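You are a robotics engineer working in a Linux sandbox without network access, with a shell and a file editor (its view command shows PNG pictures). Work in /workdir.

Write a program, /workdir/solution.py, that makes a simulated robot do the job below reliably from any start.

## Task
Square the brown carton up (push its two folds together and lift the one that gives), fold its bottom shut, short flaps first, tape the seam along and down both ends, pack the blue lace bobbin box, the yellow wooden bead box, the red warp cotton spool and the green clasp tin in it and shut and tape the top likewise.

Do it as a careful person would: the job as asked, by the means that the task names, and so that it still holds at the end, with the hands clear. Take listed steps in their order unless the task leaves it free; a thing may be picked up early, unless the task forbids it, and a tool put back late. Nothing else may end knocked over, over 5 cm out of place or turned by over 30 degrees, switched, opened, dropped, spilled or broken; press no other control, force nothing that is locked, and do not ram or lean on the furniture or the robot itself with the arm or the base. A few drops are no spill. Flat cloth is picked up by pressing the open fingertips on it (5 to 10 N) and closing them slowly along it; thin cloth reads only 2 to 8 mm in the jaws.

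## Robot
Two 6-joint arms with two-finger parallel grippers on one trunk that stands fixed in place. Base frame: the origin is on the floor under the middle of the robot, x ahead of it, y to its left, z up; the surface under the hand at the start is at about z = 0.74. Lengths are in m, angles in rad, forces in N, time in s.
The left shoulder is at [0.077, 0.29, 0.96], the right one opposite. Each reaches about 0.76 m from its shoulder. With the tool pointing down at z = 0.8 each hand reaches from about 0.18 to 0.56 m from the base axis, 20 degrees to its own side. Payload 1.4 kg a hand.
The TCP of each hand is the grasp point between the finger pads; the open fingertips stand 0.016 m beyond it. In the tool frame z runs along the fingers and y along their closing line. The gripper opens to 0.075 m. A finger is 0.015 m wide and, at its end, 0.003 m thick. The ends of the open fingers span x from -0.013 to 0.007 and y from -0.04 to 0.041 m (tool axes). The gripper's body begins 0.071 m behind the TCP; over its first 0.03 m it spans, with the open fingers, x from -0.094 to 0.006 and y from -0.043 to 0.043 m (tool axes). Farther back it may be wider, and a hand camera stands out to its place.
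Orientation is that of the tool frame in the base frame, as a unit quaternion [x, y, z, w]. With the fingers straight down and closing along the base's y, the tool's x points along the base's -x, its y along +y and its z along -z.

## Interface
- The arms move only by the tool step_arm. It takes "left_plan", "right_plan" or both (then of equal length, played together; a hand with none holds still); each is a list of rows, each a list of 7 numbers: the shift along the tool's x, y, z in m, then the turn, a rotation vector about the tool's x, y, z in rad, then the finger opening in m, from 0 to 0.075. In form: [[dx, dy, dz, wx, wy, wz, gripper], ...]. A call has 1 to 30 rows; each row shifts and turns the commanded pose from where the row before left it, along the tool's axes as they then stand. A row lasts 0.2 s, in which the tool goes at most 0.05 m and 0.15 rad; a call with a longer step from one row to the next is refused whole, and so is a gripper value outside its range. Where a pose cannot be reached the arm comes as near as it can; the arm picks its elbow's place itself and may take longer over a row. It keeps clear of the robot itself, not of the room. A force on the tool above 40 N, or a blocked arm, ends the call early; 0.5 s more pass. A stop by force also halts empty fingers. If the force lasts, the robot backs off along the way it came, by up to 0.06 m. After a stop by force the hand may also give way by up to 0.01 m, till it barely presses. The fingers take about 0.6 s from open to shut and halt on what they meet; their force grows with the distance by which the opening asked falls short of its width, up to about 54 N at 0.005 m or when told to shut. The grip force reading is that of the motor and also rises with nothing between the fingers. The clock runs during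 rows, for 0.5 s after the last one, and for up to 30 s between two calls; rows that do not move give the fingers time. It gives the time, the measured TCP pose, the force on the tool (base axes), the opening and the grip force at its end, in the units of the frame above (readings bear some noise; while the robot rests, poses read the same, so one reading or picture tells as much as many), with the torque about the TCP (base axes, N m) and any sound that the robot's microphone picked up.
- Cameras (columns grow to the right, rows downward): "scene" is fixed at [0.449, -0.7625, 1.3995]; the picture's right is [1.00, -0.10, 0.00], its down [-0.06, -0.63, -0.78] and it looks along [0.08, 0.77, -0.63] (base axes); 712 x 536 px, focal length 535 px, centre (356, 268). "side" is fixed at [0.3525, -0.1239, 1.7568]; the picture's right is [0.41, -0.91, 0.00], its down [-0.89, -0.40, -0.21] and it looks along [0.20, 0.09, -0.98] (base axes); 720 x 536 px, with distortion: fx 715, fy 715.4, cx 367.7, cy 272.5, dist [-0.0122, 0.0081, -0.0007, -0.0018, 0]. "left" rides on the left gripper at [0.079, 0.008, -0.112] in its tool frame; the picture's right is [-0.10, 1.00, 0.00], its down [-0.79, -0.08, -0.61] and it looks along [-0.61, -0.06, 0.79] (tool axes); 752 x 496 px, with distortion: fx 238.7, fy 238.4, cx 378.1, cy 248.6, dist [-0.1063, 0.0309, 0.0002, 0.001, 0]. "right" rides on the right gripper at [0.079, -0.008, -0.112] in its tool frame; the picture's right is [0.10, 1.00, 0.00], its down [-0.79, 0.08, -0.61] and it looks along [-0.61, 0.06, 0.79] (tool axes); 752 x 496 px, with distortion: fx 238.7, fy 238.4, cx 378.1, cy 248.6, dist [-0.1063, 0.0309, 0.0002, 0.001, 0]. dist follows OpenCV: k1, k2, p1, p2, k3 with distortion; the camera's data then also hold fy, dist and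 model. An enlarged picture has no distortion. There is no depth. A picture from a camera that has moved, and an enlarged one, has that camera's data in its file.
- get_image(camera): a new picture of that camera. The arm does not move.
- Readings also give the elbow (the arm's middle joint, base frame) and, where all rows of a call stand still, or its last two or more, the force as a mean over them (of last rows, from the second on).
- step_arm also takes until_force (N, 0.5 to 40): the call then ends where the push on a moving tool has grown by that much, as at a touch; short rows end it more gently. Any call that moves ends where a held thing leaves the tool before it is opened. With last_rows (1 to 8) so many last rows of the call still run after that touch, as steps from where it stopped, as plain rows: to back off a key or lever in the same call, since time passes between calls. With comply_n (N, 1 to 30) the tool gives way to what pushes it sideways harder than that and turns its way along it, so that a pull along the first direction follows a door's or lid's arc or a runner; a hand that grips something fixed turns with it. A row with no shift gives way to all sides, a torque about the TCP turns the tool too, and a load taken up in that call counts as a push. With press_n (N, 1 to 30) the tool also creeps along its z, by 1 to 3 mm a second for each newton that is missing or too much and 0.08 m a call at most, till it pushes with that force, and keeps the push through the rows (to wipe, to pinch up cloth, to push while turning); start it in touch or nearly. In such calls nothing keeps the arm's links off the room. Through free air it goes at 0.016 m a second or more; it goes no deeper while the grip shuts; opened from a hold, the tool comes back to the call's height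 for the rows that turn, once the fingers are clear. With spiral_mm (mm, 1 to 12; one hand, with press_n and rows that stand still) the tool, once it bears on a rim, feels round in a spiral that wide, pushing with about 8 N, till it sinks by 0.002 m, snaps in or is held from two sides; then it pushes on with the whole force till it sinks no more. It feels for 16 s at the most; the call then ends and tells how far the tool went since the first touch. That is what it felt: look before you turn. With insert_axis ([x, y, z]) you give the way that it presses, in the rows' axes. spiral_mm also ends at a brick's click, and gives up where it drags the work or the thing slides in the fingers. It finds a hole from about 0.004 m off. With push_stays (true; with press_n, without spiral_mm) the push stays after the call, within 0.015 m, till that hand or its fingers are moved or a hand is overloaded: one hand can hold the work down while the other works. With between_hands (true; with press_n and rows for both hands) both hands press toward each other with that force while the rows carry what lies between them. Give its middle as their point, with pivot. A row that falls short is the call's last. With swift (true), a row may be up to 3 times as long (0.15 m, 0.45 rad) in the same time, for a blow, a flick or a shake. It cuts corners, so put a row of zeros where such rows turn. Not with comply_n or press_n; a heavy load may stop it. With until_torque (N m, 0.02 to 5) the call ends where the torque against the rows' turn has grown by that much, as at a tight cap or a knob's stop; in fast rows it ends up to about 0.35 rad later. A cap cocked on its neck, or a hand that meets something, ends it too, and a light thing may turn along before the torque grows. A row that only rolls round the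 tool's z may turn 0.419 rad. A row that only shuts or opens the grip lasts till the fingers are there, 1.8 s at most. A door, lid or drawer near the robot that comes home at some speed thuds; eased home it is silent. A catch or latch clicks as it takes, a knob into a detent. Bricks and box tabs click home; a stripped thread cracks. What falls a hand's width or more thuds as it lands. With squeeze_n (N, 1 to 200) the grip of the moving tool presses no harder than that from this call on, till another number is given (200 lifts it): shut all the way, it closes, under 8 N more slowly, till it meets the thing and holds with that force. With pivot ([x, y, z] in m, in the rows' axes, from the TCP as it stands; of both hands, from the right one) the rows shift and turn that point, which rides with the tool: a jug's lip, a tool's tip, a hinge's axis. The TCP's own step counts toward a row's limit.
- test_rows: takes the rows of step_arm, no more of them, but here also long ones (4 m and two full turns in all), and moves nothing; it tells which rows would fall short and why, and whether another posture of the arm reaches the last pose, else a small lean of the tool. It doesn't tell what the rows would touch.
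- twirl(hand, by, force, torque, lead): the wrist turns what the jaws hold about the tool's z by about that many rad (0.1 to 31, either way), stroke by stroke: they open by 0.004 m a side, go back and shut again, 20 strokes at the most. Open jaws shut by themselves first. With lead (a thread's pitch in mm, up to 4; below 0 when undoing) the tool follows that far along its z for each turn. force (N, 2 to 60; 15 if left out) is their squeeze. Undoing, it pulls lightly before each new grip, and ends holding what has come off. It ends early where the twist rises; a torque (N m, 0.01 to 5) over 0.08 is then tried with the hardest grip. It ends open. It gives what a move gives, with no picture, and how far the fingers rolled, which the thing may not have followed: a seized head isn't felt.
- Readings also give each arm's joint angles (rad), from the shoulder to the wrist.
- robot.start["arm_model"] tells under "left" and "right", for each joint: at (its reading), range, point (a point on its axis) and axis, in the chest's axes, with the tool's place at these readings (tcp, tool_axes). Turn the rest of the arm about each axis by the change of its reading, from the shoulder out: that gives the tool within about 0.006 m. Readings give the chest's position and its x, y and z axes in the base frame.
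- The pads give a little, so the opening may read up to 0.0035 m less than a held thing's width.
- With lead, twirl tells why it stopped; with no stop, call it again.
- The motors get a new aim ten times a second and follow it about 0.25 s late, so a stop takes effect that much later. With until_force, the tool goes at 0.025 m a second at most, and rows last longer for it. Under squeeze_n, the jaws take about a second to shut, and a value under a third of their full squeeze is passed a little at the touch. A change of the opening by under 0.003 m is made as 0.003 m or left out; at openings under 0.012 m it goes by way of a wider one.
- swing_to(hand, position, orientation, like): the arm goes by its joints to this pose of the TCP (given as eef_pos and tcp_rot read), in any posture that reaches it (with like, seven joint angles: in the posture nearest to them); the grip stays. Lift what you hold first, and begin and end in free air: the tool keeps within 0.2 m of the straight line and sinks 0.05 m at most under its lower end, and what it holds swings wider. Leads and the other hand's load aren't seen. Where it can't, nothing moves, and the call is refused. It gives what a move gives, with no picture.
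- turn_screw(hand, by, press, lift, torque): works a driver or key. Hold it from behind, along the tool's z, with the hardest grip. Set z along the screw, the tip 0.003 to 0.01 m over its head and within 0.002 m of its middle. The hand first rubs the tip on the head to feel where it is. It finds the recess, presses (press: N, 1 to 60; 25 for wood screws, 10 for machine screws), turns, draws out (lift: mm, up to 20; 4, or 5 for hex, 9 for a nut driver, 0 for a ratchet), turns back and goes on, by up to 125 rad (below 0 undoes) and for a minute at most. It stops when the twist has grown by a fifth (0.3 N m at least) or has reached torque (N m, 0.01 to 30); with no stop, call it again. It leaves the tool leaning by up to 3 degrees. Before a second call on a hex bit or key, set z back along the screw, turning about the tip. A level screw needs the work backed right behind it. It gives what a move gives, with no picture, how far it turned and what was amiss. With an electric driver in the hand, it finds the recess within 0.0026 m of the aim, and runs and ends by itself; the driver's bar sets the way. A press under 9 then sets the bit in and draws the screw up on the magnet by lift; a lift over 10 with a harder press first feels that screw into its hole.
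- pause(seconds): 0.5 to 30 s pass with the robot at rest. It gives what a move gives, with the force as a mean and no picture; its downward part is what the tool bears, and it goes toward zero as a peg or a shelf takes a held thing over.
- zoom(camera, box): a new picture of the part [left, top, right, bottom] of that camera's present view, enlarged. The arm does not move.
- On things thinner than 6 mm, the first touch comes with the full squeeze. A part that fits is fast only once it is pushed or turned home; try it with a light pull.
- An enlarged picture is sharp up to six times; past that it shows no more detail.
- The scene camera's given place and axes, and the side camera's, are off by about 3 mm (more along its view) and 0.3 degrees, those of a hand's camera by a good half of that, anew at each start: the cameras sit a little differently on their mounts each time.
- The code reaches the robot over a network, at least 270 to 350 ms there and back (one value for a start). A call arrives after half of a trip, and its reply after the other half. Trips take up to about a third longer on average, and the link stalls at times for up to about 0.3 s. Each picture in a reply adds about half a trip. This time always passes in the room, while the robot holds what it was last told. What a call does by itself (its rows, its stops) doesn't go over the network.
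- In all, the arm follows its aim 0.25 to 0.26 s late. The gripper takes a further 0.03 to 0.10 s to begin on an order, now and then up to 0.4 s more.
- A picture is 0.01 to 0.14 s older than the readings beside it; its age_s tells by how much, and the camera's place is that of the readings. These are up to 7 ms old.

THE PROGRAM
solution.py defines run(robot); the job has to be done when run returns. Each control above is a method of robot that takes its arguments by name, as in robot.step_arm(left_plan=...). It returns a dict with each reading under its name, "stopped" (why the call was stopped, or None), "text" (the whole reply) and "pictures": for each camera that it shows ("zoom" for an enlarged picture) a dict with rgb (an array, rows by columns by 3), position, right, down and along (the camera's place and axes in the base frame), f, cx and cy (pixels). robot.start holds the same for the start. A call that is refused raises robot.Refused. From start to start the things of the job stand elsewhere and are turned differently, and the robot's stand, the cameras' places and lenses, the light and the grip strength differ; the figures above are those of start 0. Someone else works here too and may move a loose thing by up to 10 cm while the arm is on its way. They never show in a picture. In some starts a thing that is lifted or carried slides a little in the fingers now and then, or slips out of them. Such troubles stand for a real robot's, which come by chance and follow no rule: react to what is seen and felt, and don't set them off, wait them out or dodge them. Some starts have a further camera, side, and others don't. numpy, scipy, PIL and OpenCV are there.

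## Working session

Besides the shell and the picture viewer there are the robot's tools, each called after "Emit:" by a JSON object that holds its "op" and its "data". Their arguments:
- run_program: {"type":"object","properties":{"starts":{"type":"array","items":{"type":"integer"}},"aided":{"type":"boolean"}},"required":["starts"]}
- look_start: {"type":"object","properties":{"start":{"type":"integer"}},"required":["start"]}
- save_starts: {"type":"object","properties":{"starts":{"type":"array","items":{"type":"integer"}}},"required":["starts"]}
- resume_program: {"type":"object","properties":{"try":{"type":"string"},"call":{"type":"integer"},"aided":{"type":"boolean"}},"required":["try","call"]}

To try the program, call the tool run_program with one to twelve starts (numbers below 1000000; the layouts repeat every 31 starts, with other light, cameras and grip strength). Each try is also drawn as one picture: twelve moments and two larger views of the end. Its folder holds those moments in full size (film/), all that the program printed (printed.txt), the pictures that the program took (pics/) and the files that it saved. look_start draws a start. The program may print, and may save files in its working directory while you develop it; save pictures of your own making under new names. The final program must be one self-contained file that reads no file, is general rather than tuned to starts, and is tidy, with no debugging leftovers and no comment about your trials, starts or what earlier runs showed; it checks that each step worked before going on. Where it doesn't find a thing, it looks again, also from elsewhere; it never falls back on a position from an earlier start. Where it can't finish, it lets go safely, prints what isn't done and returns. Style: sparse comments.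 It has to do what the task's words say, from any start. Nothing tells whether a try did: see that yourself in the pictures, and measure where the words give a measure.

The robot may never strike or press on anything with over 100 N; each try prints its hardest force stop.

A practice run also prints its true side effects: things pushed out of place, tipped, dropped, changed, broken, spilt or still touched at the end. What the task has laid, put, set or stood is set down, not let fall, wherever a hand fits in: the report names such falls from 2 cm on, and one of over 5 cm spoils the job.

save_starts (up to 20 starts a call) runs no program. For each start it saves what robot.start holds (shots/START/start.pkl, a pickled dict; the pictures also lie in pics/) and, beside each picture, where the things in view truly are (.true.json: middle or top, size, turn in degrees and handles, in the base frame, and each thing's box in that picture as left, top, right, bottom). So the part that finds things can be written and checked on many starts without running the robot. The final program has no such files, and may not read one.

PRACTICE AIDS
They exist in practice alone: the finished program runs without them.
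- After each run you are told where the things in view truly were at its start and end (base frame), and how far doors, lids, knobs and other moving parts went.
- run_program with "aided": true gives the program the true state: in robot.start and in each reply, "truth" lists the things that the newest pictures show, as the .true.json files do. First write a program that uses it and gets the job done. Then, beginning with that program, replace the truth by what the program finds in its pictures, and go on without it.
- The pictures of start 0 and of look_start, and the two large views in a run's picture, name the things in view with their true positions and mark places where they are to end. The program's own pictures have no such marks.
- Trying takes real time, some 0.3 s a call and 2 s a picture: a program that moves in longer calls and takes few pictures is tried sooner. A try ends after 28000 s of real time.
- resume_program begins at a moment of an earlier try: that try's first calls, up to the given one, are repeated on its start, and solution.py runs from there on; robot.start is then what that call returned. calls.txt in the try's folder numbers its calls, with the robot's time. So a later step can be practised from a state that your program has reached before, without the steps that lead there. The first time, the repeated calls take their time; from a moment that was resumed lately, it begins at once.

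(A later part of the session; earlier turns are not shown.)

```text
truly, at the start (base frame, m): blue lace bobbin box middle [0.368, 0.2, 0.754], turned 99.0 degrees; brown carton inside top [0.45, 0.0, 0.813], turned -90.0 degrees; yellow wooden bead box middle [0.523, 0.278, 0.758], turned -80.0 degrees; red warp cotton spool middle [0.514, 0.147, 0.761], turned 149.0 degrees; green clasp tin middle [0.677, 0.199, 0.757], turned 8.0 degrees; brown carton back bottom flap middle [0.41, -0.14, 0.75], turned to 0.0 degrees (shut 90.0, open 0.0); brown carton front bottom flap middle [0.41, 0.0, 0.741], turned to 0.0 degrees (shut 90.0, open 0.0); brown carton right bottom flap middle [0.413, -0.17, 0.744], turned to -0.0 degrees (shut 90.0, open 0.0); brown carton left bottom flap middle [0.413, 0.03, 0.747], turned to 0.0 degrees (shut 90.0, open 0.0); brown carton back wall middle [0.495, -0.14, 0.75], turned to 178.0 degrees (shut 90.0, open 0.0); brown carton left wall middle [0.495, 0.03, 0.747], turned to 2.0 degrees (shut 90.0, open 0.0); brown carton right wall middle [0.495, -0.17, 0.744], turned to 2.0 degrees (shut 90.0, open 0.0); brown carton left top flap middle [0.577, 0.03, 0.747], turned to 0.0 degrees (shut 90.0, open 0.0); brown carton back top flap middle [0.58, -0.14, 0.75], turned to 0.0 degrees (shut 90.0, open 0.0); brown carton right top flap middle [0.577, -0.17, 0.744], turned to -0.0 degrees (shut 90.0, open 0.0); brown carton front top flap middle [0.58, 0.0, 0.741], turned to 0.0 degrees (shut 90.0, open 0.0)
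truly, at the end (base frame, m): brown carton middle [0.405, -0.222, 0.86], turned -42.0 degrees; blue lace bobbin box middle [0.368, 0.2, 0.754], turned 99.0 degrees; brown carton inside top [0.453, -0.169, 0.905], turned -42.0 degrees; yellow wooden bead box middle [0.523, 0.278, 0.758], turned -80.0 degrees; red warp cotton spool middle [0.514, 0.147, 0.761], turned 149.0 degrees; green clasp tin middle [0.677, 0.199, 0.757], turned 8.0 degrees; brown carton right bottom flap middle [0.499, -0.212, 0.906], turned to 91.5 degrees (shut 90.0, open 0.0); brown carton back bottom flap middle [0.473, -0.138, 0.91], turned to 90.5 degrees (shut 90.0, open 0.0); brown carton front bottom flap middle [0.429, -0.195, 0.91], turned to 90.4 degrees (shut 90.0, open 0.0); brown carton right wall middle [0.526, -0.235, 0.86], turned to 92.1 degrees (shut 90.0, open 0.0); brown carton back wall middle [0.497, -0.112, 0.86], turned to 87.9 degrees (shut 90.0, open 0.0); brown carton left bottom flap middle [0.402, -0.121, 0.903], turned to 95.7 degrees (shut 90.0, open 0.0); brown carton left wall middle [0.375, -0.099, 0.86], turned to 92.1 degrees (shut 90.0, open 0.0); brown carton right top flap middle [0.526, -0.235, 0.778], turned to -0.0 degrees (shut 90.0, open 0.0); brown carton back top flap middle [0.497, -0.111, 0.775], turned to -0.8 degrees (shut 90.0, open 0.0); brown carton front top flap middle [0.405, -0.221, 0.775], turned to 1.2 degrees (shut 90.0, open 0.0)
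truly, parts that move: brown carton back bottom flap turns from 90 (shut) to 0 (open) degrees: 0 at the start, -28.7 to 90.5 on the way, 90.5 at the end; brown carton front bottom flap turns from 90 (shut) to 0 (open) degrees: 0 at the start, 0 to 90.5 on the way, 90.4 at the end; brown carton right bottom flap turns from 90 (shut) to 0 (open) degrees: -0 at the start, -0 to 160.4 on the way, 91.5 at the end; brown carton left bottom flap turns from 90 (shut) to 0 (open) degrees: 0 at the start, 0 to 159.4 on the way, 95.7 at the end; brown carton back wall turns from 90 (shut) to 0 (open) degrees: 178 at the start, 45 to 178 on the way, 87.9 at the end; brown carton left wall turns from 90 (shut) to 0 (open) degrees: 2 at the start, 2 to 135 on the way, 92.1 at the end; brown carton right wall turns from 90 (shut) to 0 (open) degrees: 2 at the start, 2 to 135 on the way, 92.1 at the end; brown carton left top flap turns from 90 (shut) to 0 (open) degrees: 0 at the start, 0 to 0 on the way, 0 at the end
Setback: the tape does not cover the seam and both ends
Setback: the tape does not cover the seam and both ends
Setback: the tape gun has slid in the fingers
Setback: the gun has moved
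Setback: the gun slipped from the fingers
Setback: the tape gun has slid in the fingers
Setback: the gun has moved
Setback: the tape does not cover the seam and both ends
Setback: the tape does not cover the seam and both ends
Setback: the tape does not cover the seam and both ends
Setback: the tape does not cover the seam and both ends
Setback: the tape does not cover the seam and both ends
Not done (the tape does not cover the seam and both ends): tape the bottom; change ends; turn the carton over; open the top; pack the blue lace bobbin box; pack the yellow wooden bead box; pack the red warp cotton spool; pack the green clasp tin; fold the top shut; tape the top; put the tape gun back

start 115: the program ran to its end; ended at 1801 s after 916 calls; force stops 0; side effects: none; picture: runs/086_start115/film.png
truly, at the start (base frame, m): brown carton middle [0.387, -0.086, 0.741], turned -81.0 degrees; blue lace bobbin box middle [0.359, 0.193, 0.754], turned 101.0 degrees; brown carton inside top [0.343, -0.093, 0.813], turned -81.0 degrees; yellow wooden bead box middle [0.384, 0.344, 0.758], turned 86.0 degrees; red warp cotton spool middle [0.496, 0.129, 0.761], turned -48.0 degrees; green clasp tin middle [0.596, 0.299, 0.757], turned 81.0 degrees; brown carton left bottom flap middle [0.302, -0.069, 0.747], turned to 0.0 degrees (shut 90.0, open 0.0); brown carton front bottom flap middle [0.303, -0.099, 0.741], turned to 0.0 degrees (shut 90.0, open 0.0); brown carton left wall middle [0.383, -0.056, 0.747], turned to 2.0 degrees (shut 90.0, open 0.0); brown carton back bottom flap middle [0.324, -0.237, 0.75], turned to 0.0 degrees (shut 90.0, open 0.0); brown carton left top flap middle [0.464, -0.043, 0.747], turned to 0.0 degrees (shut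 90.0, open 0.0); brown carton front top flap middle [0.472, -0.073, 0.741], turned to 0.0 degrees (shut 90.0, open 0.0); brown carton back wall middle [0.409, -0.224, 0.75], turned to 178.0 degrees (shut 90.0, open 0.0); brown carton back top flap middle [0.493, -0.211, 0.75], turned to 0.0 degrees (shut 90.0, open 0.0); door lever middle [0.139, 0.572, 1.021], turned to -0.0 degrees (shut 0.0, open 40.0)
truly, at the end (base frame, m): brown carton middle [0.398, -0.21, 0.86], turned -39.0 degrees; blue lace bobbin box middle [0.359, 0.193, 0.754], turned 101.0 degrees; brown carton inside top [0.443, -0.154, 0.905], turned -39.0 degrees; yellow wooden bead box middle [0.384, 0.344, 0.758], turned 86.0 degrees; red warp cotton spool middle [0.496, 0.129, 0.761], turned -48.0 degrees; green clasp tin middle [0.596, 0.299, 0.757], turned 81.0 degrees; brown carton right bottom flap middle [0.498, -0.197, 0.906], turned to 91.0 degrees (shut 90.0, open 0.0); brown carton back bottom flap middle [0.471, -0.131, 0.91], turned to 90.4 degrees (shut 90.0, open 0.0); brown carton front bottom flap middle [0.42, -0.182, 0.91], turned to 90.4 degrees (shut 90.0, open 0.0); brown carton right wall middle [0.524, -0.221, 0.86], turned to 87.3 degrees (shut 90.0, open 0.0); brown carton back wall middle [0.493, -0.103, 0.86], turned to 92.7 degrees (shut 90.0, open 0.0); brown carton left bottom flap middle [0.393, -0.116, 0.904], turned to 95.0 degrees (shut 90.0, open 0.0); brown carton left wall middle [0.367, -0.092, 0.86], turned to 87.3 degrees (shut 90.0, open 0.0); brown carton right top flap middle [0.524, -0.221, 0.778], turned to -0.0 degrees (shut 90.0, open 0.0); brown carton back top flap middle [0.494, -0.103, 0.775], turned to -0.4 degrees (shut 90.0, open 0.0);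 brown carton front top flap middle [0.398, -0.209, 0.775], turned to 1.1 degrees (shut 90.0, open 0.0)
truly, parts that move: brown carton left bottom flap turns from 90 (shut) to 0 (open) degrees: 0 at the start, 0 to 158.7 on the way, 95 at the end; brown carton front bottom flap turns from 90 (shut) to 0 (open) degrees: 0 at the start, 0 to 90.5 on the way, 90.4 at the end; brown carton left wall turns from 90 (shut) to 0 (open) degrees: 2 at the start, 2 to 135 on the way, 87.3 at the end; brown carton back bottom flap turns from 90 (shut) to 0 (open) degrees: 0 at the start, -30.3 to 90.4 on the way, 90.4 at the end; brown carton left top flap turns from 90 (shut) to 0 (open) degrees: 0 at the start, 0 to 0 on the way, 0 at the end; brown carton front top flap turns from 90 (shut) to 0 (open) degrees: 0 at the start, -3.1 to 3.9 on the way, 1.1 at the end; brown carton back wall turns from 90 (shut) to 0 (open) degrees: 178 at the start, 45 to 178 on the way, 92.7 at the end; brown carton back top flap turns from 90 (shut) to 0 (open) degrees: 0 at the start, -2 to 5.1 on the way, -0.4 at the end
Setback: the tape does not cover the seam and both ends
Setback: the tape does not cover the seam and both ends
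Setback: the tape does not cover the seam and both ends
Setback: the tape does not cover the seam and both ends
Setback: the tape does not cover the seam and both ends
Setback: the tape does not cover the seam and both ends
Setback: the tape does not cover the seam and both ends
Setback: the tape does not cover the seam and both ends
Setback: the tape does not cover the seam and both ends
Setback: the tape does not cover the seam and both ends
Setback: the tape does not cover the seam and both ends
Setback: the tape does not cover the seam and both ends
Not done (the tape does not cover the seam and both ends): tape the bottom; change ends; turn the carton over; open the top; pack the blue lace bobbin box; pack the yellow wooden bead box; pack the red warp cotton spool; pack the green clasp tin; fold the top shut; tape the top; put the tape gun back

start 116: the program ran to its end; ended at 1121 s after 623 calls; force stops 0; side effects: tape gun on the floor; picture: runs/086_start116/film.png
truly, at the start (base frame, m): brown carton middle [0.395, -0.004, 0.741], turned -88.0 degrees; blue lace bobbin box middle [0.33, 0.256, 0.754], turned -83.0 degrees; brown carton inside top [0.35, -0.005, 0.813], turned -88.0 degrees; yellow wooden bead box middle [0.463, 0.367, 0.758], turned -13.0 degrees; red warp cotton spool middle [0.503, 0.287, 0.761], turned 161.0 degrees; green clasp tin middle [0.646, 0.123, 0.757], turned 12.0 degrees; brown carton front bottom flap middle [0.309, -0.006, 0.741], turned to 0.0 degrees (shut 90.0, open 0.0); brown carton left bottom flap middle [0.312, 0.024, 0.747], turned to 0.0 degrees (shut 90.0, open 0.0); brown carton back bottom flap middle [0.314, -0.146, 0.75], turned to 0.0 degrees (shut 90.0, open 0.0); brown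 carton right bottom flap middle [0.318, -0.176, 0.744], turned to -0.0 degrees (shut 90.0, open 0.0); brown carton left wall middle [0.394, 0.026, 0.747], turned to 2.0 degrees (shut 90.0, open 0.0); brown carton back wall middle [0.399, -0.144, 0.75], turned to 178.0 degrees (shut 90.0, open 0.0); brown carton right wall middle [0.4, -0.174, 0.744], turned to 2.0 degrees (shut 90.0, open 0.0); brown carton left top flap middle [0.476, 0.029, 0.747], turned to 0.0 degrees (shut 90.0, open 0.0); brown carton front top flap middle [0.48, -0.001, 0.741], turned to 0.0 degrees (shut 90.0, open 0.0); brown carton back top flap middle [0.484, -0.141, 0.75], turned to 0.0 degrees (shut 90.0, open 0.0)
truly, at the end (base frame, m): brown carton middle [0.373, -0.211, 0.86], turned -44.0 degrees; blue lace bobbin box middle [0.33, 0.256, 0.754], turned -83.0 degrees; brown carton inside top [0.423, -0.16, 0.905], turned -44.0 degrees; yellow wooden bead box middle [0.463, 0.367, 0.758], turned -13.0 degrees; red warp cotton spool middle [0.503, 0.287, 0.761], turned 161.0 degrees; green clasp tin middle [0.646, 0.123, 0.757], turned 12.0 degrees; brown carton front bottom flap middle [0.398, -0.186, 0.91], turned to 90.4 degrees (shut 90.0, open 0.0); brown carton left bottom flap middle [0.376, -0.117, 0.904], turned to 95.3 degrees (shut 90.0, open 0.0); brown carton back bottom flap middle [0.452, -0.138, 0.91], turned to 90.3 degrees (shut 90.0, open 0.0); brown carton left wall middle [0.352, -0.091, 0.86], turned to 87.3 degrees (shut 90.0, open 0.0); brown carton right bottom flap middle [0.474, -0.207, 0.906], turned to 91.5 degrees (shut 90.0, open 0.0); brown carton back wall middle [0.477, -0.112, 0.86], turned to 92.7 degrees (shut 90.0, open 0.0); brown carton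 right wall middle [0.498, -0.232, 0.86], turned to 87.3 degrees (shut 90.0, open 0.0); brown carton front top flap middle [0.374, -0.21, 0.775], turned to 1.9 degrees (shut 90.0, open 0.0); brown carton left top flap middle [0.352, -0.091, 0.778], turned to 0.0 degrees (shut 90.0, open 0.0); brown carton back top flap middle [0.477, -0.112, 0.775], turned to -1.0 degrees (shut 90.0, open 0.0)
truly, parts that move: brown carton front bottom flap turns from 90 (shut) to 0 (open) degrees: 0 at the start, 0 to 90.5 on the way, 90.4 at the end; brown carton left bottom flap turns from 90 (shut) to 0 (open) degrees: 0 at the start, 0 to 158.6 on the way, 95.3 at the end; brown carton back bottom flap turns from 90 (shut) to 0 (open) degrees: 0 at the start, -30.5 to 90.4 on the way, 90.3 at the end; brown carton right bottom flap turns from 90 (shut) to 0 (open) degrees: -0 at the start, -0 to 161 on the way, 91.5 at the end; brown carton left wall turns from 90 (shut) to 0 (open) degrees: 2 at the start, 2 to 135 on the way, 87.3 at the end; brown carton back wall turns from 90 (shut) to 0 (open) degrees: 178 at the start, 45 to 178 on the way, 92.7 at the end; brown carton right wall turns from 90 (shut) to 0 (open) degrees: 2 at the start, 2 to 135 on the way, 87.3 at the end; brown carton left top flap turns from 90 (shut) to 0 (open) degrees: 0 at the start, 0 to 0 on the way, 0 at the end
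Setback: the gun slipped from the fingers
Setback: the tape does not cover the seam and both ends
Setback: the tape does not cover the seam and both ends
Setback: the tape does not cover the seam and both ends
Setback: the tape does not cover the seam and both ends
Setback: the tape gun has slid in the fingers
Setback: the gun has moved
Setback: the gun slipped from the fingers
Setback: the gun is nowhere to be seen
Setback: the gun is nowhere to be seen
Setback: the gun is nowhere to be seen
Setback: the gun is nowhere to be seen
Not done (the gun is nowhere to be seen): tape the bottom; change ends; turn the carton over; open the top; pack the blue lace bobbin box; pack the yellow wooden bead box; pack the red warp cotton spool; pack the green clasp tin; fold the top shut; tape the top; put the tape gun back

start 117: the program ran to its end; ended at 1785 s after 898 calls; force stops 0; side effects: none; picture: runs/086_start117/film.png
truly, at the start (base frame, m): brown carton middle [0.395, -0.1, 0.741], turned -90.0 degrees; blue lace bobbin box middle [0.352, 0.221, 0.754], turned -176.0 degrees; brown carton inside top [0.35, -0.1, 0.813], turned -90.0 degrees; yellow wooden bead box middle [0.601, 0.135, 0.758], turned -154.0 degrees; red warp cotton spool middle [0.259, 0.109, 0.761], turned -59.0 degrees; green clasp tin middle [0.489, 0.201, 0.757], turned -168.0 degrees; brown carton left bottom flap middle [0.313, -0.07, 0.747], turned to 0.0 degrees (shut 90.0, open 0.0); brown carton front bottom flap middle [0.31, -0.1, 0.741], turned to 0.0 degrees (shut 90.0, open 0.0); brown carton left wall middle [0.395, -0.07, 0.747], turned to 2.0 degrees (shut 90.0, open 0.0); brown carton back bottom flap middle [0.309, -0.24, 0.75], turned to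 0.0 degrees (shut 90.0, open 0.0); brown carton back wall middle [0.395, -0.24, 0.75], turned to 178.0 degrees (shut 90.0, open 0.0); brown carton right bottom flap middle [0.313, -0.27, 0.744], turned to -0.0 degrees (shut 90.0, open 0.0); brown carton right wall middle [0.395, -0.27, 0.744], turned to 2.0 degrees (shut 90.0, open 0.0); brown carton left top flap middle [0.477, -0.07, 0.747], turned to 0.0 degrees (shut 90.0, open 0.0); brown carton front top flap middle [0.48, -0.1, 0.741], turned to 0.0 degrees (shut 90.0, open 0.0); brown carton back top flap middle [0.48, -0.24, 0.75], turned to 0.0 degrees (shut 90.0, open 0.0)
truly, at the end (base frame, m): brown carton middle [0.386, -0.207, 0.86], turned -42.0 degrees; blue lace bobbin box middle [0.352, 0.221, 0.754], turned -176.0 degrees; brown carton inside top [0.435, -0.155, 0.905], turned -42.0 degrees; yellow wooden bead box middle [0.601, 0.135, 0.758], turned -154.0 degrees; red warp cotton spool middle [0.471, 0.288, 0.761], turned 163.0 degrees; green clasp tin middle [0.489, 0.201, 0.757], turned -168.0 degrees; brown carton back bottom flap middle [0.464, -0.132, 0.91], turned to 90.4 degrees (shut 90.0, open 0.0); brown carton right bottom flap middle [0.487, -0.2, 0.906], turned to 91.0 degrees (shut 90.0, open 0.0); brown carton front bottom flap middle [0.41, -0.181, 0.91], turned to 90.4 degrees (shut 90.0, open 0.0); brown carton back wall middle [0.488, -0.106, 0.86], turned to 92.7 degrees (shut 90.0, open 0.0); brown carton right wall middle [0.512, -0.225, 0.86], turned to 87.3 degrees (shut 90.0, open 0.0); brown carton left bottom flap middle [0.387, -0.113, 0.904], turned to 95.6 degrees (shut 90.0, open 0.0); brown carton left wall middle [0.362, -0.088, 0.86], turned to 87.3 degrees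 (shut 90.0, open 0.0); brown carton right top flap middle [0.512, -0.225, 0.778], turned to -0.0 degrees (shut 90.0, open 0.0); brown carton back top flap middle [0.488, -0.106, 0.775], turned to -0.2 degrees (shut 90.0, open 0.0); brown carton front top flap middle [0.387, -0.207, 0.775], turned to 0.8 degrees (shut 90.0, open 0.0)
truly, parts that move: brown carton left bottom flap turns from 90 (shut) to 0 (open) degrees: 0 at the start, -0.2 to 159.8 on the way, 95.6 at the end; brown carton front bottom flap turns from 90 (shut) to 0 (open) degrees: 0 at the start, 0 to 90.5 on the way, 90.4 at the end; brown carton left wall turns from 90 (shut) to 0 (open) degrees: 2 at the start, 2 to 135 on the way, 87.3 at the end; brown carton back bottom flap turns from 90 (shut) to 0 (open) degrees: 0 at the start, -30.6 to 90.4 on the way, 90.4 at the end; brown carton back wall turns from 90 (shut) to 0 (open) degrees: 178 at the start, 45 to 178 on the way, 92.7 at the end; brown carton right bottom flap turns from 90 (shut) to 0 (open) degrees: -0 at the start, -0 to 159.8 on the way, 91 at the end; brown carton right wall turns from 90 (shut) to 0 (open) degrees: 2 at the start, 2 to 135 on the way, 87.3 at the end; brown carton left top flap turns from 90 (shut) to 0 (open) degrees: 0 at the start, 0 to 0 on the way, 0 at the end
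Setback: the tape does not cover the seam and both ends
Setback: the tape does not cover the seam and both ends
Setback: the tape does not cover the seam and both ends
Setback: the tape does not cover the seam and both ends
Setback: the tape does not cover the seam and both ends
Setback: the tape does not cover the seam and both ends
Setback: the tape does not cover the seam and both ends
Setback: the tape does not cover the seam and both ends
Setback: the tape does not cover the seam and both ends
Setback: the tape does not cover the seam and both ends
Setback: the tape does not cover the seam and both ends
Setback: the tape does not cover the seam and both ends
Not done (the tape does not cover the seam and both ends): tape the bottom; change ends; turn the carton over; open the top; pack the blue lace bobbin box; pack the yellow wooden bead box; pack the red warp cotton spool; pack the green clasp tin; fold the top shut; tape the top; put the tape gun back

start 118: the program ran to its end; ended at 1753 s after 867 calls; force stops 0; side effects: none; picture: runs/086_start118/film.png
truly, at the start (base frame, m): brown carton middle [0.405, -0.062, 0.741], turned -79.0 degrees; blue lace bobbin box middle [0.415, 0.271, 0.754], turned 134.0 degrees; brown carton inside top [0.361, -0.07, 0.813], turned -79.0 degrees; yellow wooden bead box middle [0.578, 0.128, 0.758], turned -104.0 degrees; red warp cotton spool middle [0.393, 0.162, 0.761], turned -52.0 degrees; green clasp tin middle [0.563, 0.233, 0.757], turned -91.0 degrees; brown carton front bottom flap middle [0.321, -0.078, 0.741], turned to 0.0 degrees (shut 90.0, open 0.0); brown carton left bottom flap middle [0.318, -0.047, 0.747], turned to 0.0 degrees (shut 90.0, open 0.0); brown carton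 back bottom flap middle [0.347, -0.215, 0.75], turned to 0.0 degrees (shut 90.0, open 0.0); brown carton left wall middle [0.399, -0.032, 0.747], turned to 2.0 degrees (shut 90.0, open 0.0); brown carton back wall middle [0.431, -0.199, 0.75], turned to 178.0 degrees (shut 90.0, open 0.0); brown carton left top flap middle [0.479, -0.016, 0.747], turned to 0.0 degrees (shut 90.0, open 0.0); brown carton front top flap middle [0.488, -0.045, 0.741], turned to 0.0 degrees (shut 90.0, open 0.0); brown carton back top flap middle [0.515, -0.183, 0.75], turned to 0.0 degrees (shut 90.0, open 0.0)
truly, at the end (base frame, m): brown carton middle [0.403, -0.221, 0.86], turned -39.0 degrees; blue lace bobbin box middle [0.415, 0.271, 0.754], turned 134.0 degrees; brown carton inside top [0.447, -0.165, 0.905], turned -39.0 degrees; yellow wooden bead box middle [0.578, 0.128, 0.758], turned -104.0 degrees; red warp cotton spool middle [0.393, 0.162, 0.761], turned -52.0 degrees; green clasp tin middle [0.563, 0.233, 0.757], turned -91.0 degrees; brown carton right bottom flap middle [0.502, -0.207, 0.906], turned to 91.4 degrees (shut 90.0, open 0.0); brown carton back bottom flap middle [0.474, -0.141, 0.91], turned to 90.4 degrees (shut 90.0, open 0.0); brown carton front bottom flap middle [0.425, -0.193, 0.91], turned to 90.4 degrees (shut 90.0, open 0.0); brown carton back wall middle [0.497, -0.113, 0.86], turned to 92.5 degrees (shut 90.0, open 0.0); brown carton right wall middle [0.529, -0.231, 0.86], turned to 87.5 degrees (shut 90.0, open 0.0); brown carton left bottom flap middle [0.397, -0.127, 0.904], turned to 95.6 degrees (shut 90.0, open 0.0); brown carton left wall middle [0.37, -0.104, 0.86], turned to 87.5 degrees (shut 90.0, open 0.0); brown carton right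 top flap middle [0.529, -0.231, 0.778], turned to -0.0 degrees (shut 90.0, open 0.0); brown carton back top flap middle [0.497, -0.112, 0.775], turned to -1.4 degrees (shut 90.0, open 0.0); brown carton left top flap middle [0.37, -0.104, 0.778], turned to 0.0 degrees (shut 90.0, open 0.0)
truly, parts that move: brown carton front bottom flap turns from 90 (shut) to 0 (open) degrees: 0 at the start, 0 to 90.5 on the way, 90.4 at the end; brown carton left bottom flap turns from 90 (shut) to 0 (open) degrees: 0 at the start, 0 to 159.6 on the way, 95.6 at the end; brown carton back bottom flap turns from 90 (shut) to 0 (open) degrees: 0 at the start, -30.8 to 90.4 on the way, 90.4 at the end; brown carton left wall turns from 90 (shut) to 0 (open) degrees: 2 at the start, 2 to 135 on the way, 87.5 at the end; brown carton back wall turns from 90 (shut) to 0 (open) degrees: 178 at the start, 45 to 178 on the way, 92.5 at the end; brown carton left top flap turns from 90 (shut) to 0 (open) degrees: 0 at the start, 0 to 0 on the way, 0 at the end; brown carton front top flap turns from 90 (shut) to 0 (open) degrees: 0 at the start, -2.4 to 6.6 on the way, 1.4 at the end; brown carton back top flap turns from 90 (shut) to 0 (open) degrees: 0 at the start, -4.3 to 4.4 on the way, -1.4 at the end
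Setback: the tape does not cover the seam and both ends
Setback: the tape does not cover the seam and both ends
Setback: the tape does not cover the seam and both ends
Setback: the tape does not cover the seam and both ends
Setback: the tape does not cover the seam and both ends
Setback: the tape does not cover the seam and both ends
Setback: the tape does not cover the seam and both ends
Setback: the tape does not cover the seam and both ends
Setback: the tape does not cover the seam and both ends
Setback: the tape does not cover the seam and both ends
Setback: the tape does not cover the seam and both ends
Setback: the tape does not cover the seam and both ends
Not done (the tape does not cover the seam and both ends): tape the bottom; change ends; turn the carton over; open the top; pack the blue lace bobbin box; pack the yellow wooden bead box; pack the red warp cotton spool; pack the green clasp tin; fold the top shut; tape the top; put the tape gun back

start 119: the program ran to its end; ended at 1743 s after 870 calls; force stops 0; side effects: none; picture: runs/086_start119/film.png
truly, at the start (base frame, m): brown carton middle [0.404, -0.074, 0.741], turned -21.0 degrees; blue lace bobbin box middle [0.339, 0.318, 0.754], turned 39.0 degrees; brown carton inside top [0.388, -0.115, 0.813], turned -21.0 degrees; yellow wooden bead box middle [0.508, 0.252, 0.758], turned 67.0 degrees; red warp cotton spool middle [0.462, 0.133, 0.761], turned 41.0 degrees; green clasp tin middle [0.601, 0.251, 0.757], turned 48.0 degrees; brown carton left bottom flap middle [0.346, -0.139, 0.747], turned to 0.0 degrees (shut 90.0, open 0.0); brown carton left wall middle [0.376, -0.063, 0.747], turned to 2.0 degrees (shut 90.0, open 0.0); brown carton front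 bottom flap middle [0.373, -0.153, 0.741], turned to 0.0 degrees (shut 90.0, open 0.0); brown carton left top flap middle [0.406, 0.013, 0.747], turned to 0.0 degrees (shut 90.0, open 0.0); brown carton front top flap middle [0.435, 0.006, 0.741], turned to 0.0 degrees (shut 90.0, open 0.0); brown carton back bottom flap middle [0.503, -0.205, 0.75], turned to 0.0 degrees (shut 90.0, open 0.0); brown carton back wall middle [0.534, -0.125, 0.75], turned to 178.0 degrees (shut 90.0, open 0.0); brown carton right bottom flap middle [0.532, -0.212, 0.744], turned to -0.0 degrees (shut 90.0, open 0.0); brown carton back top flap middle [0.566, -0.046, 0.75], turned to 0.0 degrees (shut 90.0, open 0.0); red tape gun middle [0.486, -0.405, 0.769], turned 33.0 degrees
truly, at the end (base frame, m): brown carton middle [0.412, -0.218, 0.86], turned -36.0 degrees; blue lace bobbin box middle [0.339, 0.318, 0.754], turned 39.0 degrees; brown carton inside top [0.454, -0.159, 0.905], turned -36.0 degrees; yellow wooden bead box middle [0.508, 0.252, 0.758], turned 67.0 degrees; red warp cotton spool middle [0.462, 0.133, 0.761], turned 41.0 degrees; green clasp tin middle [0.601, 0.251, 0.757], turned 48.0 degrees; brown carton right bottom flap middle [0.511, -0.198, 0.906], turned to 90.8 degrees (shut 90.0, open 0.0); brown carton back bottom flap middle [0.48, -0.134, 0.91], turned to 90.3 degrees (shut 90.0, open 0.0); brown carton front bottom flap middle [0.433, -0.189, 0.91], turned to 90.4 degrees (shut 90.0, open 0.0); brown carton right wall middle [0.539, -0.22, 0.86], turned to 87.4 degrees (shut 90.0, open 0.0); brown carton back wall middle [0.5, -0.105, 0.86], turned to 92.6 degrees (shut 90.0, open 0.0); brown carton left bottom flap middle [0.401, -0.124, 0.904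], turned to 94.9 degrees (shut 90.0, open 0.0); brown carton left wall middle [0.374, -0.102, 0.86], turned to 87.4 degrees (shut 90.0, open 0.0); brown carton right top flap middle [0.539, -0.22, 0.778], turned to 0.0 degrees (shut 90.0, open 0.0); brown carton back top flap middle [0.5, -0.104, 0.775], turned to -0.7 degrees (shut 90.0, open 0.0); brown carton front top flap middle [0.412, -0.217, 0.775], turned to 0.3 degrees (shut 90.0, open 0.0)
truly, parts that move: brown carton left bottom flap turns from 90 (shut) to 0 (open) degrees: 0 at the start, 0 to 158.2 on the way, 94.9 at the end; brown carton left wall turns from 90 (shut) to 0 (open) degrees: 2 at the start, 2 to 135 on the way, 87.4 at the end; brown carton front bottom flap turns from 90 (shut) to 0 (open) degrees: 0 at the start, 0 to 90.5 on the way, 90.4 at the end; brown carton left top flap turns from 90 (shut) to 0 (open) degrees: 0 at the start, 0 to 0.5 on the way, 0.1 at the end; brown carton front top flap turns from 90 (shut) to 0 (open) degrees: 0 at the start, -0.2 to 4.4 on the way, 0.3 at the end; brown carton back bottom flap turns from 90 (shut) to 0 (open) degrees: 0 at the start, -30.2 to 90.4 on the way, 90.3 at the end; brown carton back wall turns from 90 (shut) to 0 (open) degrees: 178 at the start, 45 to 178 on the way, 92.6 at the end; brown carton right bottom flap turns from 90 (shut) to 0 (open) degrees: -0 at the start, -0.1 to 157.9 on the way, 90.8 at the end
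Setback: the tape does not cover the seam and both ends
Setback: the tape gun has slid in the fingers
Setback: the tape does not cover the seam and both ends
Setback: the gun slipped from the fingers
Setback: the tape does not cover the seam and both ends
Setback: the tape does not cover the seam and both ends
Setback: the tape does not cover the seam and both ends
Setback: the tape does not cover the seam and both ends
Setback: the tape does not cover the seam and both ends
Setback: the tape does not cover the seam and both ends
Setback: the tape does not cover the seam and both ends
Setback: the tape does not cover the seam and both ends
Not done (the tape does not cover the seam and both ends): tape the bottom; change ends; turn the carton over; open the top; pack the blue lace bobbin box; pack the yellow wooden bead box; pack the red warp cotton spool; pack the green clasp tin; fold the top shut; tape the top; put the tape gun back

start 120: the program ran to its end; ended at 1541 s after 814 calls; force stops 0; side effects: none; picture: runs/086_start120/film.png
truly, at the start (base frame, m): blue lace bobbin box middle [0.439, 0.243, 0.754], turned -130.0 degrees; brown carton inside top [0.425, 0.057, 0.813], turned -93.0 degrees; yellow wooden bead box middle [0.662, 0.261, 0.758], turned -20.0 degrees; red warp cotton spool middle [0.544, 0.256, 0.761], turned 105.0 degrees; green clasp tin middle [0.721, 0.125, 0.757], turned -51.0 degrees; brown carton back bottom flap middle [0.376, -0.08, 0.75], turned to 0.0 degrees (shut 90.0, open 0.0); brown carton right bottom flap middle [0.378, -0.11, 0.744], turned to -0.0 degrees (shut 90.0, open 0.0); brown carton front bottom flap middle [0.384, 0.06, 0.741], turned to 0.0 degrees (shut 90.0, open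 0.0); brown carton left bottom flap middle [0.389, 0.09, 0.747], turned to 0.0 degrees (shut 90.0, open 0.0); brown carton back wall middle [0.461, -0.085, 0.75], turned to 178.0 degrees (shut 90.0, open 0.0); brown carton right wall middle [0.46, -0.115, 0.744], turned to 2.0 degrees (shut 90.0, open 0.0); brown carton left wall middle [0.471, 0.085, 0.747], turned to 2.0 degrees (shut 90.0, open 0.0); brown carton back top flap middle [0.547, -0.089, 0.75], turned to 0.0 degrees (shut 90.0, open 0.0); brown carton right top flap middle [0.542, -0.119, 0.744], turned to -0.0 degrees (shut 90.0, open 0.0); brown carton front top flap middle [0.554, 0.05, 0.741], turned to 0.0 degrees (shut 90.0, open 0.0); brown carton left top flap middle [0.553, 0.081, 0.747], turned to 0.0 degrees (shut 90.0, open 0.0)
truly, at the end (base frame, m): brown carton middle [0.445, -0.207, 0.86], turned -30.0 degrees; blue lace bobbin box middle [0.439, 0.243, 0.754], turned -130.0 degrees; brown carton inside top [0.481, -0.145, 0.905], turned -30.0 degrees; yellow wooden bead box middle [0.662, 0.261, 0.758], turned -20.0 degrees; red warp cotton spool middle [0.544, 0.256, 0.761], turned 105.0 degrees; green clasp tin middle [0.721, 0.125, 0.757], turned -51.0 degrees; brown carton right bottom flap middle [0.542, -0.179, 0.906], turned to 91.1 degrees (shut 90.0, open 0.0); brown carton back bottom flap middle [0.505, -0.117, 0.91], turned to 90.4 degrees (shut 90.0, open 0.0); brown carton front bottom flap middle [0.463, -0.177, 0.91], turned to 90.4 degrees (shut 90.0, open 0.0); brown carton right wall middle [0.572, -0.198, 0.86], turned to 87.4 degrees (shut 90.0, open 0.0); brown carton back wall middle [0.523, -0.087, 0.86], turned to 92.6 degrees (shut 90.0, open 0.0); brown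 carton left bottom flap middle [0.426, -0.115, 0.904], turned to 95.3 degrees (shut 90.0, open 0.0); brown carton left wall middle [0.396, -0.096, 0.86], turned to 87.4 degrees (shut 90.0, open 0.0); brown carton right top flap middle [0.572, -0.198, 0.778], turned to 0.0 degrees (shut 90.0, open 0.0); brown carton back top flap middle [0.523, -0.086, 0.775], turned to -1.1 degrees (shut 90.0, open 0.0); brown carton front top flap middle [0.446, -0.207, 0.775], turned to 1.1 degrees (shut 90.0, open 0.0)
truly, parts that move: brown carton back bottom flap turns from 90 (shut) to 0 (open) degrees: 0 at the start, -30.2 to 90.4 on the way, 90.4 at the end; brown carton right bottom flap turns from 90 (shut) to 0 (open) degrees: -0 at the start, -0 to 160.6 on the way, 91.1 at the end; brown carton front bottom flap turns from 90 (shut) to 0 (open) degrees: 0 at the start, 0 to 90.5 on the way, 90.4 at the end; brown carton left bottom flap turns from 90 (shut) to 0 (open) degrees: 0 at the start, 0 to 159.3 on the way, 95.3 at the end; brown carton back wall turns from 90 (shut) to 0 (open) degrees: 178 at the start, 45 to 178 on the way, 92.6 at the end; brown carton right wall turns from 90 (shut) to 0 (open) degrees: 2 at the start, 2 to 135 on the way, 87.4 at the end; brown carton left wall turns from 90 (shut) to 0 (open) degrees: 2 at the start, 2 to 135 on the way, 87.4 at the end; brown carton back top flap turns from 90 (shut) to 0 (open) degrees: 0 at the start, -4.5 to 5.3 on the way, -1.1 at the end
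Setback: the tape does not cover the seam and both ends
Setback: the tape does not cover the seam and both ends
Setback: the tape gun has slid in the fingers
Setback: the tape does not cover the seam and both ends
Setback: the tape does not cover the seam and both ends
Setback: the tape does not cover the seam and both ends
Setback: the tape does not cover the seam and both ends
Setback: the tape gun has slid in the fingers
Setback: the gun has moved
Setback: the tape does not cover the seam and both ends
Setback: the tape gun has slid in the fingers
Setback: the tape does not cover the seam and both ends
Not done (the tape does not cover the seam and both ends): tape the bottom; change ends; turn the carton over; open the top; pack the blue lace bobbin box; pack the yellow wooden bead box; pack the red warp cotton spool; pack the green clasp tin; fold the top shut; tape the top; put the tape gun back

start 121: the program ran to its end; ended at 1230 s after 801 calls; force stops 0; side effects: none; picture: runs/086_start121/film.png
truly, at the start (base frame, m): blue lace bobbin box middle [0.377, 0.17, 0.754], turned -75.0 degrees; brown carton inside top [0.447, -0.054, 0.813], turned -80.0 degrees; yellow wooden bead box middle [0.61, 0.326, 0.758], turned -130.0 degrees; red warp cotton spool middle [0.459, 0.118, 0.761], turned 93.0 degrees; green clasp tin middle [0.378, 0.304, 0.757], turned 79.0 degrees; brown carton front bottom flap middle [0.407, -0.06, 0.741], turned to 0.0 degrees (shut 90.0, open 0.0); brown carton left bottom flap middle [0.405, -0.03, 0.747], turned to 0.0 degrees (shut 90.0, open 0.0); brown carton back bottom flap middle [0.43, -0.198, 0.75], turned to 0.0 degrees (shut 90.0, open 0.0); brown carton right bottom flap middle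 [0.439, -0.227, 0.744], turned to -0.0 degrees (shut 90.0, open 0.0); brown carton left wall middle [0.486, -0.016, 0.747], turned to 2.0 degrees (shut 90.0, open 0.0); brown carton back wall middle [0.515, -0.184, 0.75], turned to 178.0 degrees (shut 90.0, open 0.0); brown carton right wall middle [0.52, -0.214, 0.744], turned to 2.0 degrees (shut 90.0, open 0.0); brown carton left top flap middle [0.567, -0.003, 0.747], turned to 0.0 degrees (shut 90.0, open 0.0); brown carton front top flap middle [0.576, -0.032, 0.741], turned to 0.0 degrees (shut 90.0, open 0.0); brown carton back top flap middle [0.599, -0.17, 0.75], turned to 0.0 degrees (shut 90.0, open 0.0); brown carton right top flap middle [0.601, -0.2, 0.744], turned to -0.0 degrees (shut 90.0, open 0.0)
truly, at the end (base frame, m): brown carton middle [0.524, -0.17, 0.791], turned -84.0 degrees; blue lace bobbin box middle [0.484, -0.167, 0.76], turned 97.0 degrees; brown carton inside top [0.453, -0.178, 0.747], turned -84.0 degrees; yellow wooden bead box middle [0.424, -0.132, 0.764], turned -85.0 degrees; red warp cotton spool middle [0.434, -0.193, 0.764], turned -74.0 degrees; green clasp tin middle [0.459, -0.253, 0.775], turned 127.0 degrees; brown carton back top flap middle [0.382, -0.191, 0.877], turned to 0.1 degrees (shut 90.0, open 0.0); brown carton left top flap middle [0.439, -0.057, 0.865], turned to -39.1 degrees (shut 90.0, open 0.0); brown carton back wall middle [0.382, -0.191, 0.791], turned to 92.7 degrees (shut 90.0, open 0.0); brown carton front top flap middle [0.524, -0.17, 0.877], turned to -0.6 degrees (shut 90.0, open 0.0); brown carton right top flap middle [0.467, -0.307, 0.862], turned to -46.2 degrees (shut 90.0, open 0.0); brown carton left wall middle [0.442, -0.08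, 0.791], turned to 87.3 degrees (shut 90.0, open 0.0); brown carton right wall middle [0.463, -0.282, 0.791], turned to 87.3 degrees (shut 90.0, open 0.0); brown carton back bottom flap middle [0.417, -0.188, 0.741], turned to 90.0 degrees (shut 90.0, open 0.0); brown carton left bottom flap middle [0.447, -0.115, 0.745], turned to 89.8 degrees (shut 90.0, open 0.0); brown carton right bottom flap middle [0.458, -0.247, 0.745], turned to 89.8 degrees (shut 90.0, open 0.0)
truly, parts that move: brown carton front bottom flap turns from 90 (shut) to 0 (open) degrees: 0 at the start, 0 to 90.5 on the way, 90.2 at the end; brown carton left bottom flap turns from 90 (shut) to 0 (open) degrees: 0 at the start, -0.1 to 158.7 on the way, 89.8 at the end; brown carton back bottom flap turns from 90 (shut) to 0 (open) degrees: 0 at the start, -24.3 to 90.4 on the way, 90 at the end; brown carton right bottom flap turns from 90 (shut) to 0 (open) degrees: -0 at the start, -0 to 159.3 on the way, 89.8 at the end; brown carton left wall turns from 90 (shut) to 0 (open) degrees: 2 at the start, 2 to 135 on the way, 87.3 at the end; brown carton back wall turns from 90 (shut) to 0 (open) degrees: 178 at the start, 45 to 178 on the way, 92.7 at the end; brown carton right wall turns from 90 (shut) to 0 (open) degrees: 2 at the start, 2 to 135 on the way, 87.3 at the end; brown carton left top flap turns from 90 (shut) to 0 (open) degrees: 0 at the start, -90.4 to 4.3 on the way, -39.1 at the end
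Setback: the green clasp tin is not seen in the carton
Setback: the green clasp tin is nowhere to be seen
Setback: the green clasp tin is nowhere to be seen
Setback: the green clasp tin is nowhere to be seen
Setback: the green clasp tin is nowhere to be seen
Setback: the green clasp tin is nowhere to be seen
Setback: the green clasp tin is nowhere to be seen
Setback: the green clasp tin is nowhere to be seen
Setback: the green clasp tin is nowhere to be seen
Setback: the green clasp tin is nowhere to be seen
Setback: the green clasp tin is nowhere to be seen
Setback: the green clasp tin is nowhere to be seen
Not done (the green clasp tin is nowhere to be seen): pack the green clasp tin; fold the top shut; tape the top; put the tape gun back

start 122: the program ran to its end; ended at 1426 s after 786 calls; force stops 0; side effects: none; picture: runs/086_start122/film.png
truly, at the start (base frame, m): brown carton middle [0.438, -0.043, 0.741], turned 15.0 degrees; blue lace bobbin box middle [0.343, 0.195, 0.754], turned -113.0 degrees; brown carton inside top [0.449, -0.086, 0.813], turned 15.0 degrees; yellow wooden bead box middle [0.448, 0.241, 0.758], turned 31.0 degrees; red warp cotton spool middle [0.564, 0.251, 0.761], turned -72.0 degrees; green clasp tin middle [0.417, 0.348, 0.757], turned 96.0 degrees; brown carton left wall middle [0.409, -0.051, 0.747], turned to 2.0 degrees (shut 90.0, open 0.0); brown carton left bottom flap middle [0.43, -0.13, 0.747], turned to 0.0 degrees (shut 90.0, open 0.0); brown carton left top flap middle [0.388, 0.029, 0.747], turned to 0.0 degrees (shut 90.0, open 0.0); brown carton front bottom flap middle [0.46, -0.125, 0.741], turned to 0.0 degrees (shut 90.0, open 0.0); brown carton front top flap middle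 [0.416, 0.04, 0.741], turned to 0.0 degrees (shut 90.0, open 0.0); brown carton back top flap middle [0.551, 0.076, 0.75], turned to 0.0 degrees (shut 90.0, open 0.0); brown carton back wall middle [0.573, -0.007, 0.75], turned to 178.0 degrees (shut 90.0, open 0.0); brown carton back bottom flap middle [0.595, -0.089, 0.75], turned to 0.0 degrees (shut 90.0, open 0.0); brown carton right bottom flap middle [0.623, -0.078, 0.744], turned to -0.0 degrees (shut 90.0, open 0.0); red tape gun middle [0.537, -0.378, 0.769], turned 11.0 degrees
truly, at the end (base frame, m): brown carton middle [0.377, -0.198, 0.86], turned -44.0 degrees; blue lace bobbin box middle [0.343, 0.195, 0.754], turned -113.0 degrees; brown carton inside top [0.426, -0.147, 0.905], turned -44.0 degrees; yellow wooden bead box middle [0.448, 0.241, 0.758], turned 31.0 degrees; red warp cotton spool middle [0.564, 0.251, 0.761], turned -72.0 degrees; green clasp tin middle [0.417, 0.348, 0.757], turned 96.0 degrees; red tape gun middle [0.444, -0.513, 0.769], turned 61.0 degrees; brown carton left bottom flap middle [0.379, -0.104, 0.903], turned to 95.7 degrees (shut 90.0, open 0.0); brown carton left wall middle [0.355, -0.078, 0.86], turned to 87.3 degrees (shut 90.0, open 0.0); brown carton back bottom flap middle [0.456, -0.125, 0.91], turned to 90.4 degrees (shut 90.0, open 0.0); brown carton front bottom flap middle [0.401, -0.173, 0.91], turned to 90.4 degrees (shut 90.0, open 0.0); brown carton back wall middle [0.48, -0.099, 0.86], turned to 92.7 degrees (shut 90.0, open 0.0); brown carton left top flap middle [0.355, -0.079, 0.778], turned to 0.2 degrees (shut 90.0, open 0.0); brown carton right bottom flap middle [0.477, -0.193, 0.905], turned to 93.4 degrees (shut 90.0, open 0.0); brown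 carton back top flap middle [0.48, -0.099, 0.775], turned to -0.1 degrees (shut 90.0, open 0.0); brown carton right wall middle [0.502, -0.219, 0.86], turned to 87.3 degrees (shut 90.0, open 0.0)
truly, parts that move: brown carton left wall turns from 90 (shut) to 0 (open) degrees: 2 at the start, 2 to 135 on the way, 87.3 at the end; brown carton left bottom flap turns from 90 (shut) to 0 (open) degrees: 0 at the start, 0 to 158.9 on the way, 95.7 at the end; brown carton left top flap turns from 90 (shut) to 0 (open) degrees: 0 at the start, 0 to 0.5 on the way, 0.2 at the end; brown carton front bottom flap turns from 90 (shut) to 0 (open) degrees: 0 at the start, 0 to 90.5 on the way, 90.4 at the end; brown carton front top flap turns from 90 (shut) to 0 (open) degrees: 0 at the start, -2 to 4.5 on the way, 0.6 at the end; brown carton back top flap turns from 90 (shut) to 0 (open) degrees: 0 at the start, -2.5 to 4 on the way, -0.1 at the end; brown carton back wall turns from 90 (shut) to 0 (open) degrees: 178 at the start, 45 to 178 on the way, 92.7 at the end; brown carton back bottom flap turns from 90 (shut) to 0 (open) degrees: 0 at the start, -30.8 to 90.4 on the way, 90.4 at the end
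Setback: the tape gun has slid in the fingers
Setback: the tape does not cover the seam and both ends
Setback: the tape gun has slid in the fingers
Setback: the tape does not cover the seam and both ends
Setback: the tape does not cover the seam and both ends
Setback: the gun slipped from the fingers
Setback: the gun slipped from the fingers
Setback: the tape does not cover the seam and both ends
Setback: the tape does not cover the seam and both ends
Setback: the tape does not cover the seam and both ends
Setback: the tape does not cover the seam and both ends
Setback: the gun has moved
Not done (the gun has moved): tape the bottom; change ends; turn the carton over; open the top; pack the blue lace bobbin box; pack the yellow wooden bead box; pack the red warp cotton spool; pack the green clasp tin; fold the top shut; tape the top; put the tape gun back

start 123: the program ran to its end; ended at 1041 s after 553 calls; force stops 0; side effects: none; picture: runs/086_start123/film.png
truly, at the start (base frame, m): brown carton middle [0.31, 0.025, 0.741], turned -93.0 degrees; blue lace bobbin box middle [0.359, 0.202, 0.754], turned 11.0 degrees; brown carton inside top [0.266, 0.027, 0.813], turned -93.0 degrees; yellow wooden bead box middle [0.491, 0.108, 0.758], turned -91.0 degrees; red warp cotton spool middle [0.538, 0.256, 0.761], turned 150.0 degrees; green clasp tin middle [0.427, 0.312, 0.757], turned -46.0 degrees; brown carton back wall middle [0.302, -0.115, 0.75], turned to 178.0 degrees (shut 90.0, open 0.0); brown carton back bottom flap middle [0.217, -0.11, 0.75], turned to 0.0 degrees (shut 90.0, open 0.0); brown carton front bottom flap middle [0.225, 0.029, 0.741], turned to 0.0 degrees (shut 90.0, open 0.0); brown carton left wall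 middle [0.312, 0.055, 0.747], turned to 2.0 degrees (shut 90.0, open 0.0); brown carton left bottom flap middle [0.23, 0.059, 0.747], turned to 0.0 degrees (shut 90.0, open 0.0); brown carton right wall middle [0.301, -0.145, 0.744], turned to 2.0 degrees (shut 90.0, open 0.0); brown carton right bottom flap middle [0.219, -0.141, 0.744], turned to -0.0 degrees (shut 90.0, open 0.0); brown carton back top flap middle [0.388, -0.12, 0.75], turned to 0.0 degrees (shut 90.0, open 0.0); brown carton front top flap middle [0.395, 0.02, 0.741], turned to 0.0 degrees (shut 90.0, open 0.0); brown carton left top flap middle [0.394, 0.05, 0.747], turned to 0.0 degrees (shut 90.0, open 0.0)
truly, at the end (base frame, m): brown carton middle [0.473, -0.092, 0.791], turned -43.0 degrees; brown carton back top flap middle [0.401, -0.172, 0.841], turned to 90.2 degrees (shut 90.0, open 0.0); brown carton back wall middle [0.377, -0.198, 0.791], turned to 90.7 degrees (shut 90.0, open 0.0); brown carton right top flap middle [0.473, -0.19, 0.838], turned to 90.0 degrees (shut 90.0, open 0.0); brown carton left top flap middle [0.377, -0.1, 0.838], turned to 90.0 degrees (shut 90.0, open 0.0); brown carton left wall middle [0.35, -0.076, 0.791], turned to 89.3 degrees (shut 90.0, open 0.0); brown carton front top flap middle [0.449, -0.118, 0.841], turned to 90.3 degrees (shut 90.0, open 0.0); brown carton right wall middle [0.5, -0.214, 0.791], turned to 89.3 degrees (shut 90.0, open 0.0); red tape gun middle [0.501, -0.461, 0.769], turned -8.0 degrees
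truly, parts that move: brown carton back wall turns from 90 (shut) to 0 (open) degrees: 178 at the start, 45 to 178 on the way, 90.7 at the end; brown carton back bottom flap turns from 90 (shut) to 0 (open) degrees: 0 at the start, -31.5 to 90.5 on the way, 90 at the end; brown carton front bottom flap turns from 90 (shut) to 0 (open) degrees: 0 at the start, 0 to 90.5 on the way, 90 at the end; brown carton left wall turns from 90 (shut) to 0 (open) degrees: 2 at the start, 2 to 135 on the way, 89.3 at the end; brown carton left bottom flap turns from 90 (shut) to 0 (open) degrees: 0 at the start, 0 to 159.4 on the way, 89.7 at the end; brown carton right wall turns from 90 (shut) to 0 (open) degrees: 2 at the start, 2 to 135 on the way, 89.3 at the end; brown carton right bottom flap turns from 90 (shut) to 0 (open) degrees: -0 at the start, -0 to 160.2 on the way, 89.7 at the end; brown carton back top flap turns from 90 (shut) to 0 (open) degrees: 0 at the start, -0.7 to 90.4 on the way, 90.2 at the end
The carton is packed and taped.
```

```bash
cd /workdir; ls runs/086_start115/pics | wc -l; ls runs/086_start115/pics | sed -n 1,400p | awk 'NR%2==0' | tr '\n' ' ' | cut -c1-2500; diff <(sed -n '/^def watching/,/^$/p' dev/src_081/f_carton.py) <(sed -n '/^def watching/,/^$/p' src/f_carton.py); grep -n "watching(" src/[a-w]_*.py | cut -c1-200
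```

```text
640
000_left.png 000_right.png 000_scene.png 000_side.png 002_left.png 003_right.png 006_left.png 007_right.png 010_left.png 011_right.png 014_left.png 015_right.png 019_left.png 020_right.png 023_left.png 024_right.png 027_right.png 039_right.png 042_left.png 043_right.png 044_scene.png 045_side.png 047_left.png 048_right.png 049_scene.png 050_side.png 059_left.png 060_right.png 061_scene.png 062_side.png 064_left.png 065_right.png 066_scene.png 067_side.png 087_left.png 088_right.png 089_scene.png 090_side.png 092_left.png 093_right.png 094_scene.png 095_side.png 106_left.png 107_right.png 108_scene.png 109_side.png 111_left.png 112_right.png 113_scene.png 114_side.png 116_left.png 117_right.png 118_scene.png 119_side.png 129_left.png 130_right.png 131_scene.png 132_side.png 134_left.png 135_right.png 136_scene.png 137_side.png 147_left.png 148_right.png 149_scene.png 150_side.png 152_left.png 153_right.png 154_scene.png 155_side.png 157_right.png 161_right.png 164_right.png 166_left.png 167_right.png 168_scene.png 169_side.png 173_right.png 199_left.png 200_right.png 201_scene.png 202_side.png 204_right.png 212_left.png 213_right.png 214_scene.png 215_side.png 217_right.png 221_right.png 223_right.png 225_left.png 226_right.png 227_scene.png 228_side.png 232_right.png 257_left.png 258_right.png 259_scene.png 260_side.png 262_right.png 269_left.png 270_right.png 271_scene.png 272_side.png 274_left.png 275_right.png 276_scene.png 277_side.png 283_left.png 284_right.png 285_scene.png 286_side.png 288_right.png 292_right.png 294_right.png 296_left.png 297_right.png 298_scene.png 299_side.png 303_right.png 327_left.png 328_right.png 329_scene.png 330_side.png 332_right.png 340_left.png 341_right.png 342_scene.png 343_side.png 345_right.png 355_right.png 357_right.png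 361_right.png 364_right.png 366_left.png 367_right.png 368_scene.png 369_side.png 373_right.png 397_left.png 398_right.png 399_scene.png 400_side.png 402_right.png 410_left.png 411_right.png 412_scene.png 413_side.png 415_left.png 416_right.png 417_scene.png 418_side.png 424_left.png 425_right.png 426_scene.png 427_side.png 429_right.png 433_right.png 435_right.png 437_left.png 438_right.png 439_scene.png 440_side.png 444_right.png 467_left.png 468_right.png 469_scene.png 470_side.png 472_right.png 480_left.png 481_right.png 482_scene.png 483_side.png 485_right.png 495_right.png 497_right.png 501_right.png 503_right.png 505_left.png 506_right.png 507_scene.png 508_side.png 512_right.png 535_left.png
4c4,5
<     return eased(hand, Pose(target - R @ (-0.01, 0, distance), R))
---
>     p = target - R @ (-0.01, 0, distance)
>     return eased(hand, Pose(p + max(0, 0.235 - (p - shoulder(hand)) @ out) * out, R))
src/f_carton.py:96:def watching(hand, target, distance=0.25, lean=rad(38), aside=0.0):
src/f_carton.py:124:    go(A, room(A), left=watching('left', target, 0.28, rad(48), rad(-20) + aside), right=watching('right', target, aside=rad(8) + aside),
src/f_things.py:6:    return watching(hand, vec(0.47, -0.285 * SIDE[hand], TABLE), 0.26, rad(25))
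src/f_things.py:23:        go(A, room(A), **{hand: watching(hand, target + 0.06 * UP, 0.24, rad(35))})
src/l_job.py:65:    near_end = watching('right', A.carton.pose((0, -0.1, -0.03)), 0.18, rad(54), rad(75))
```

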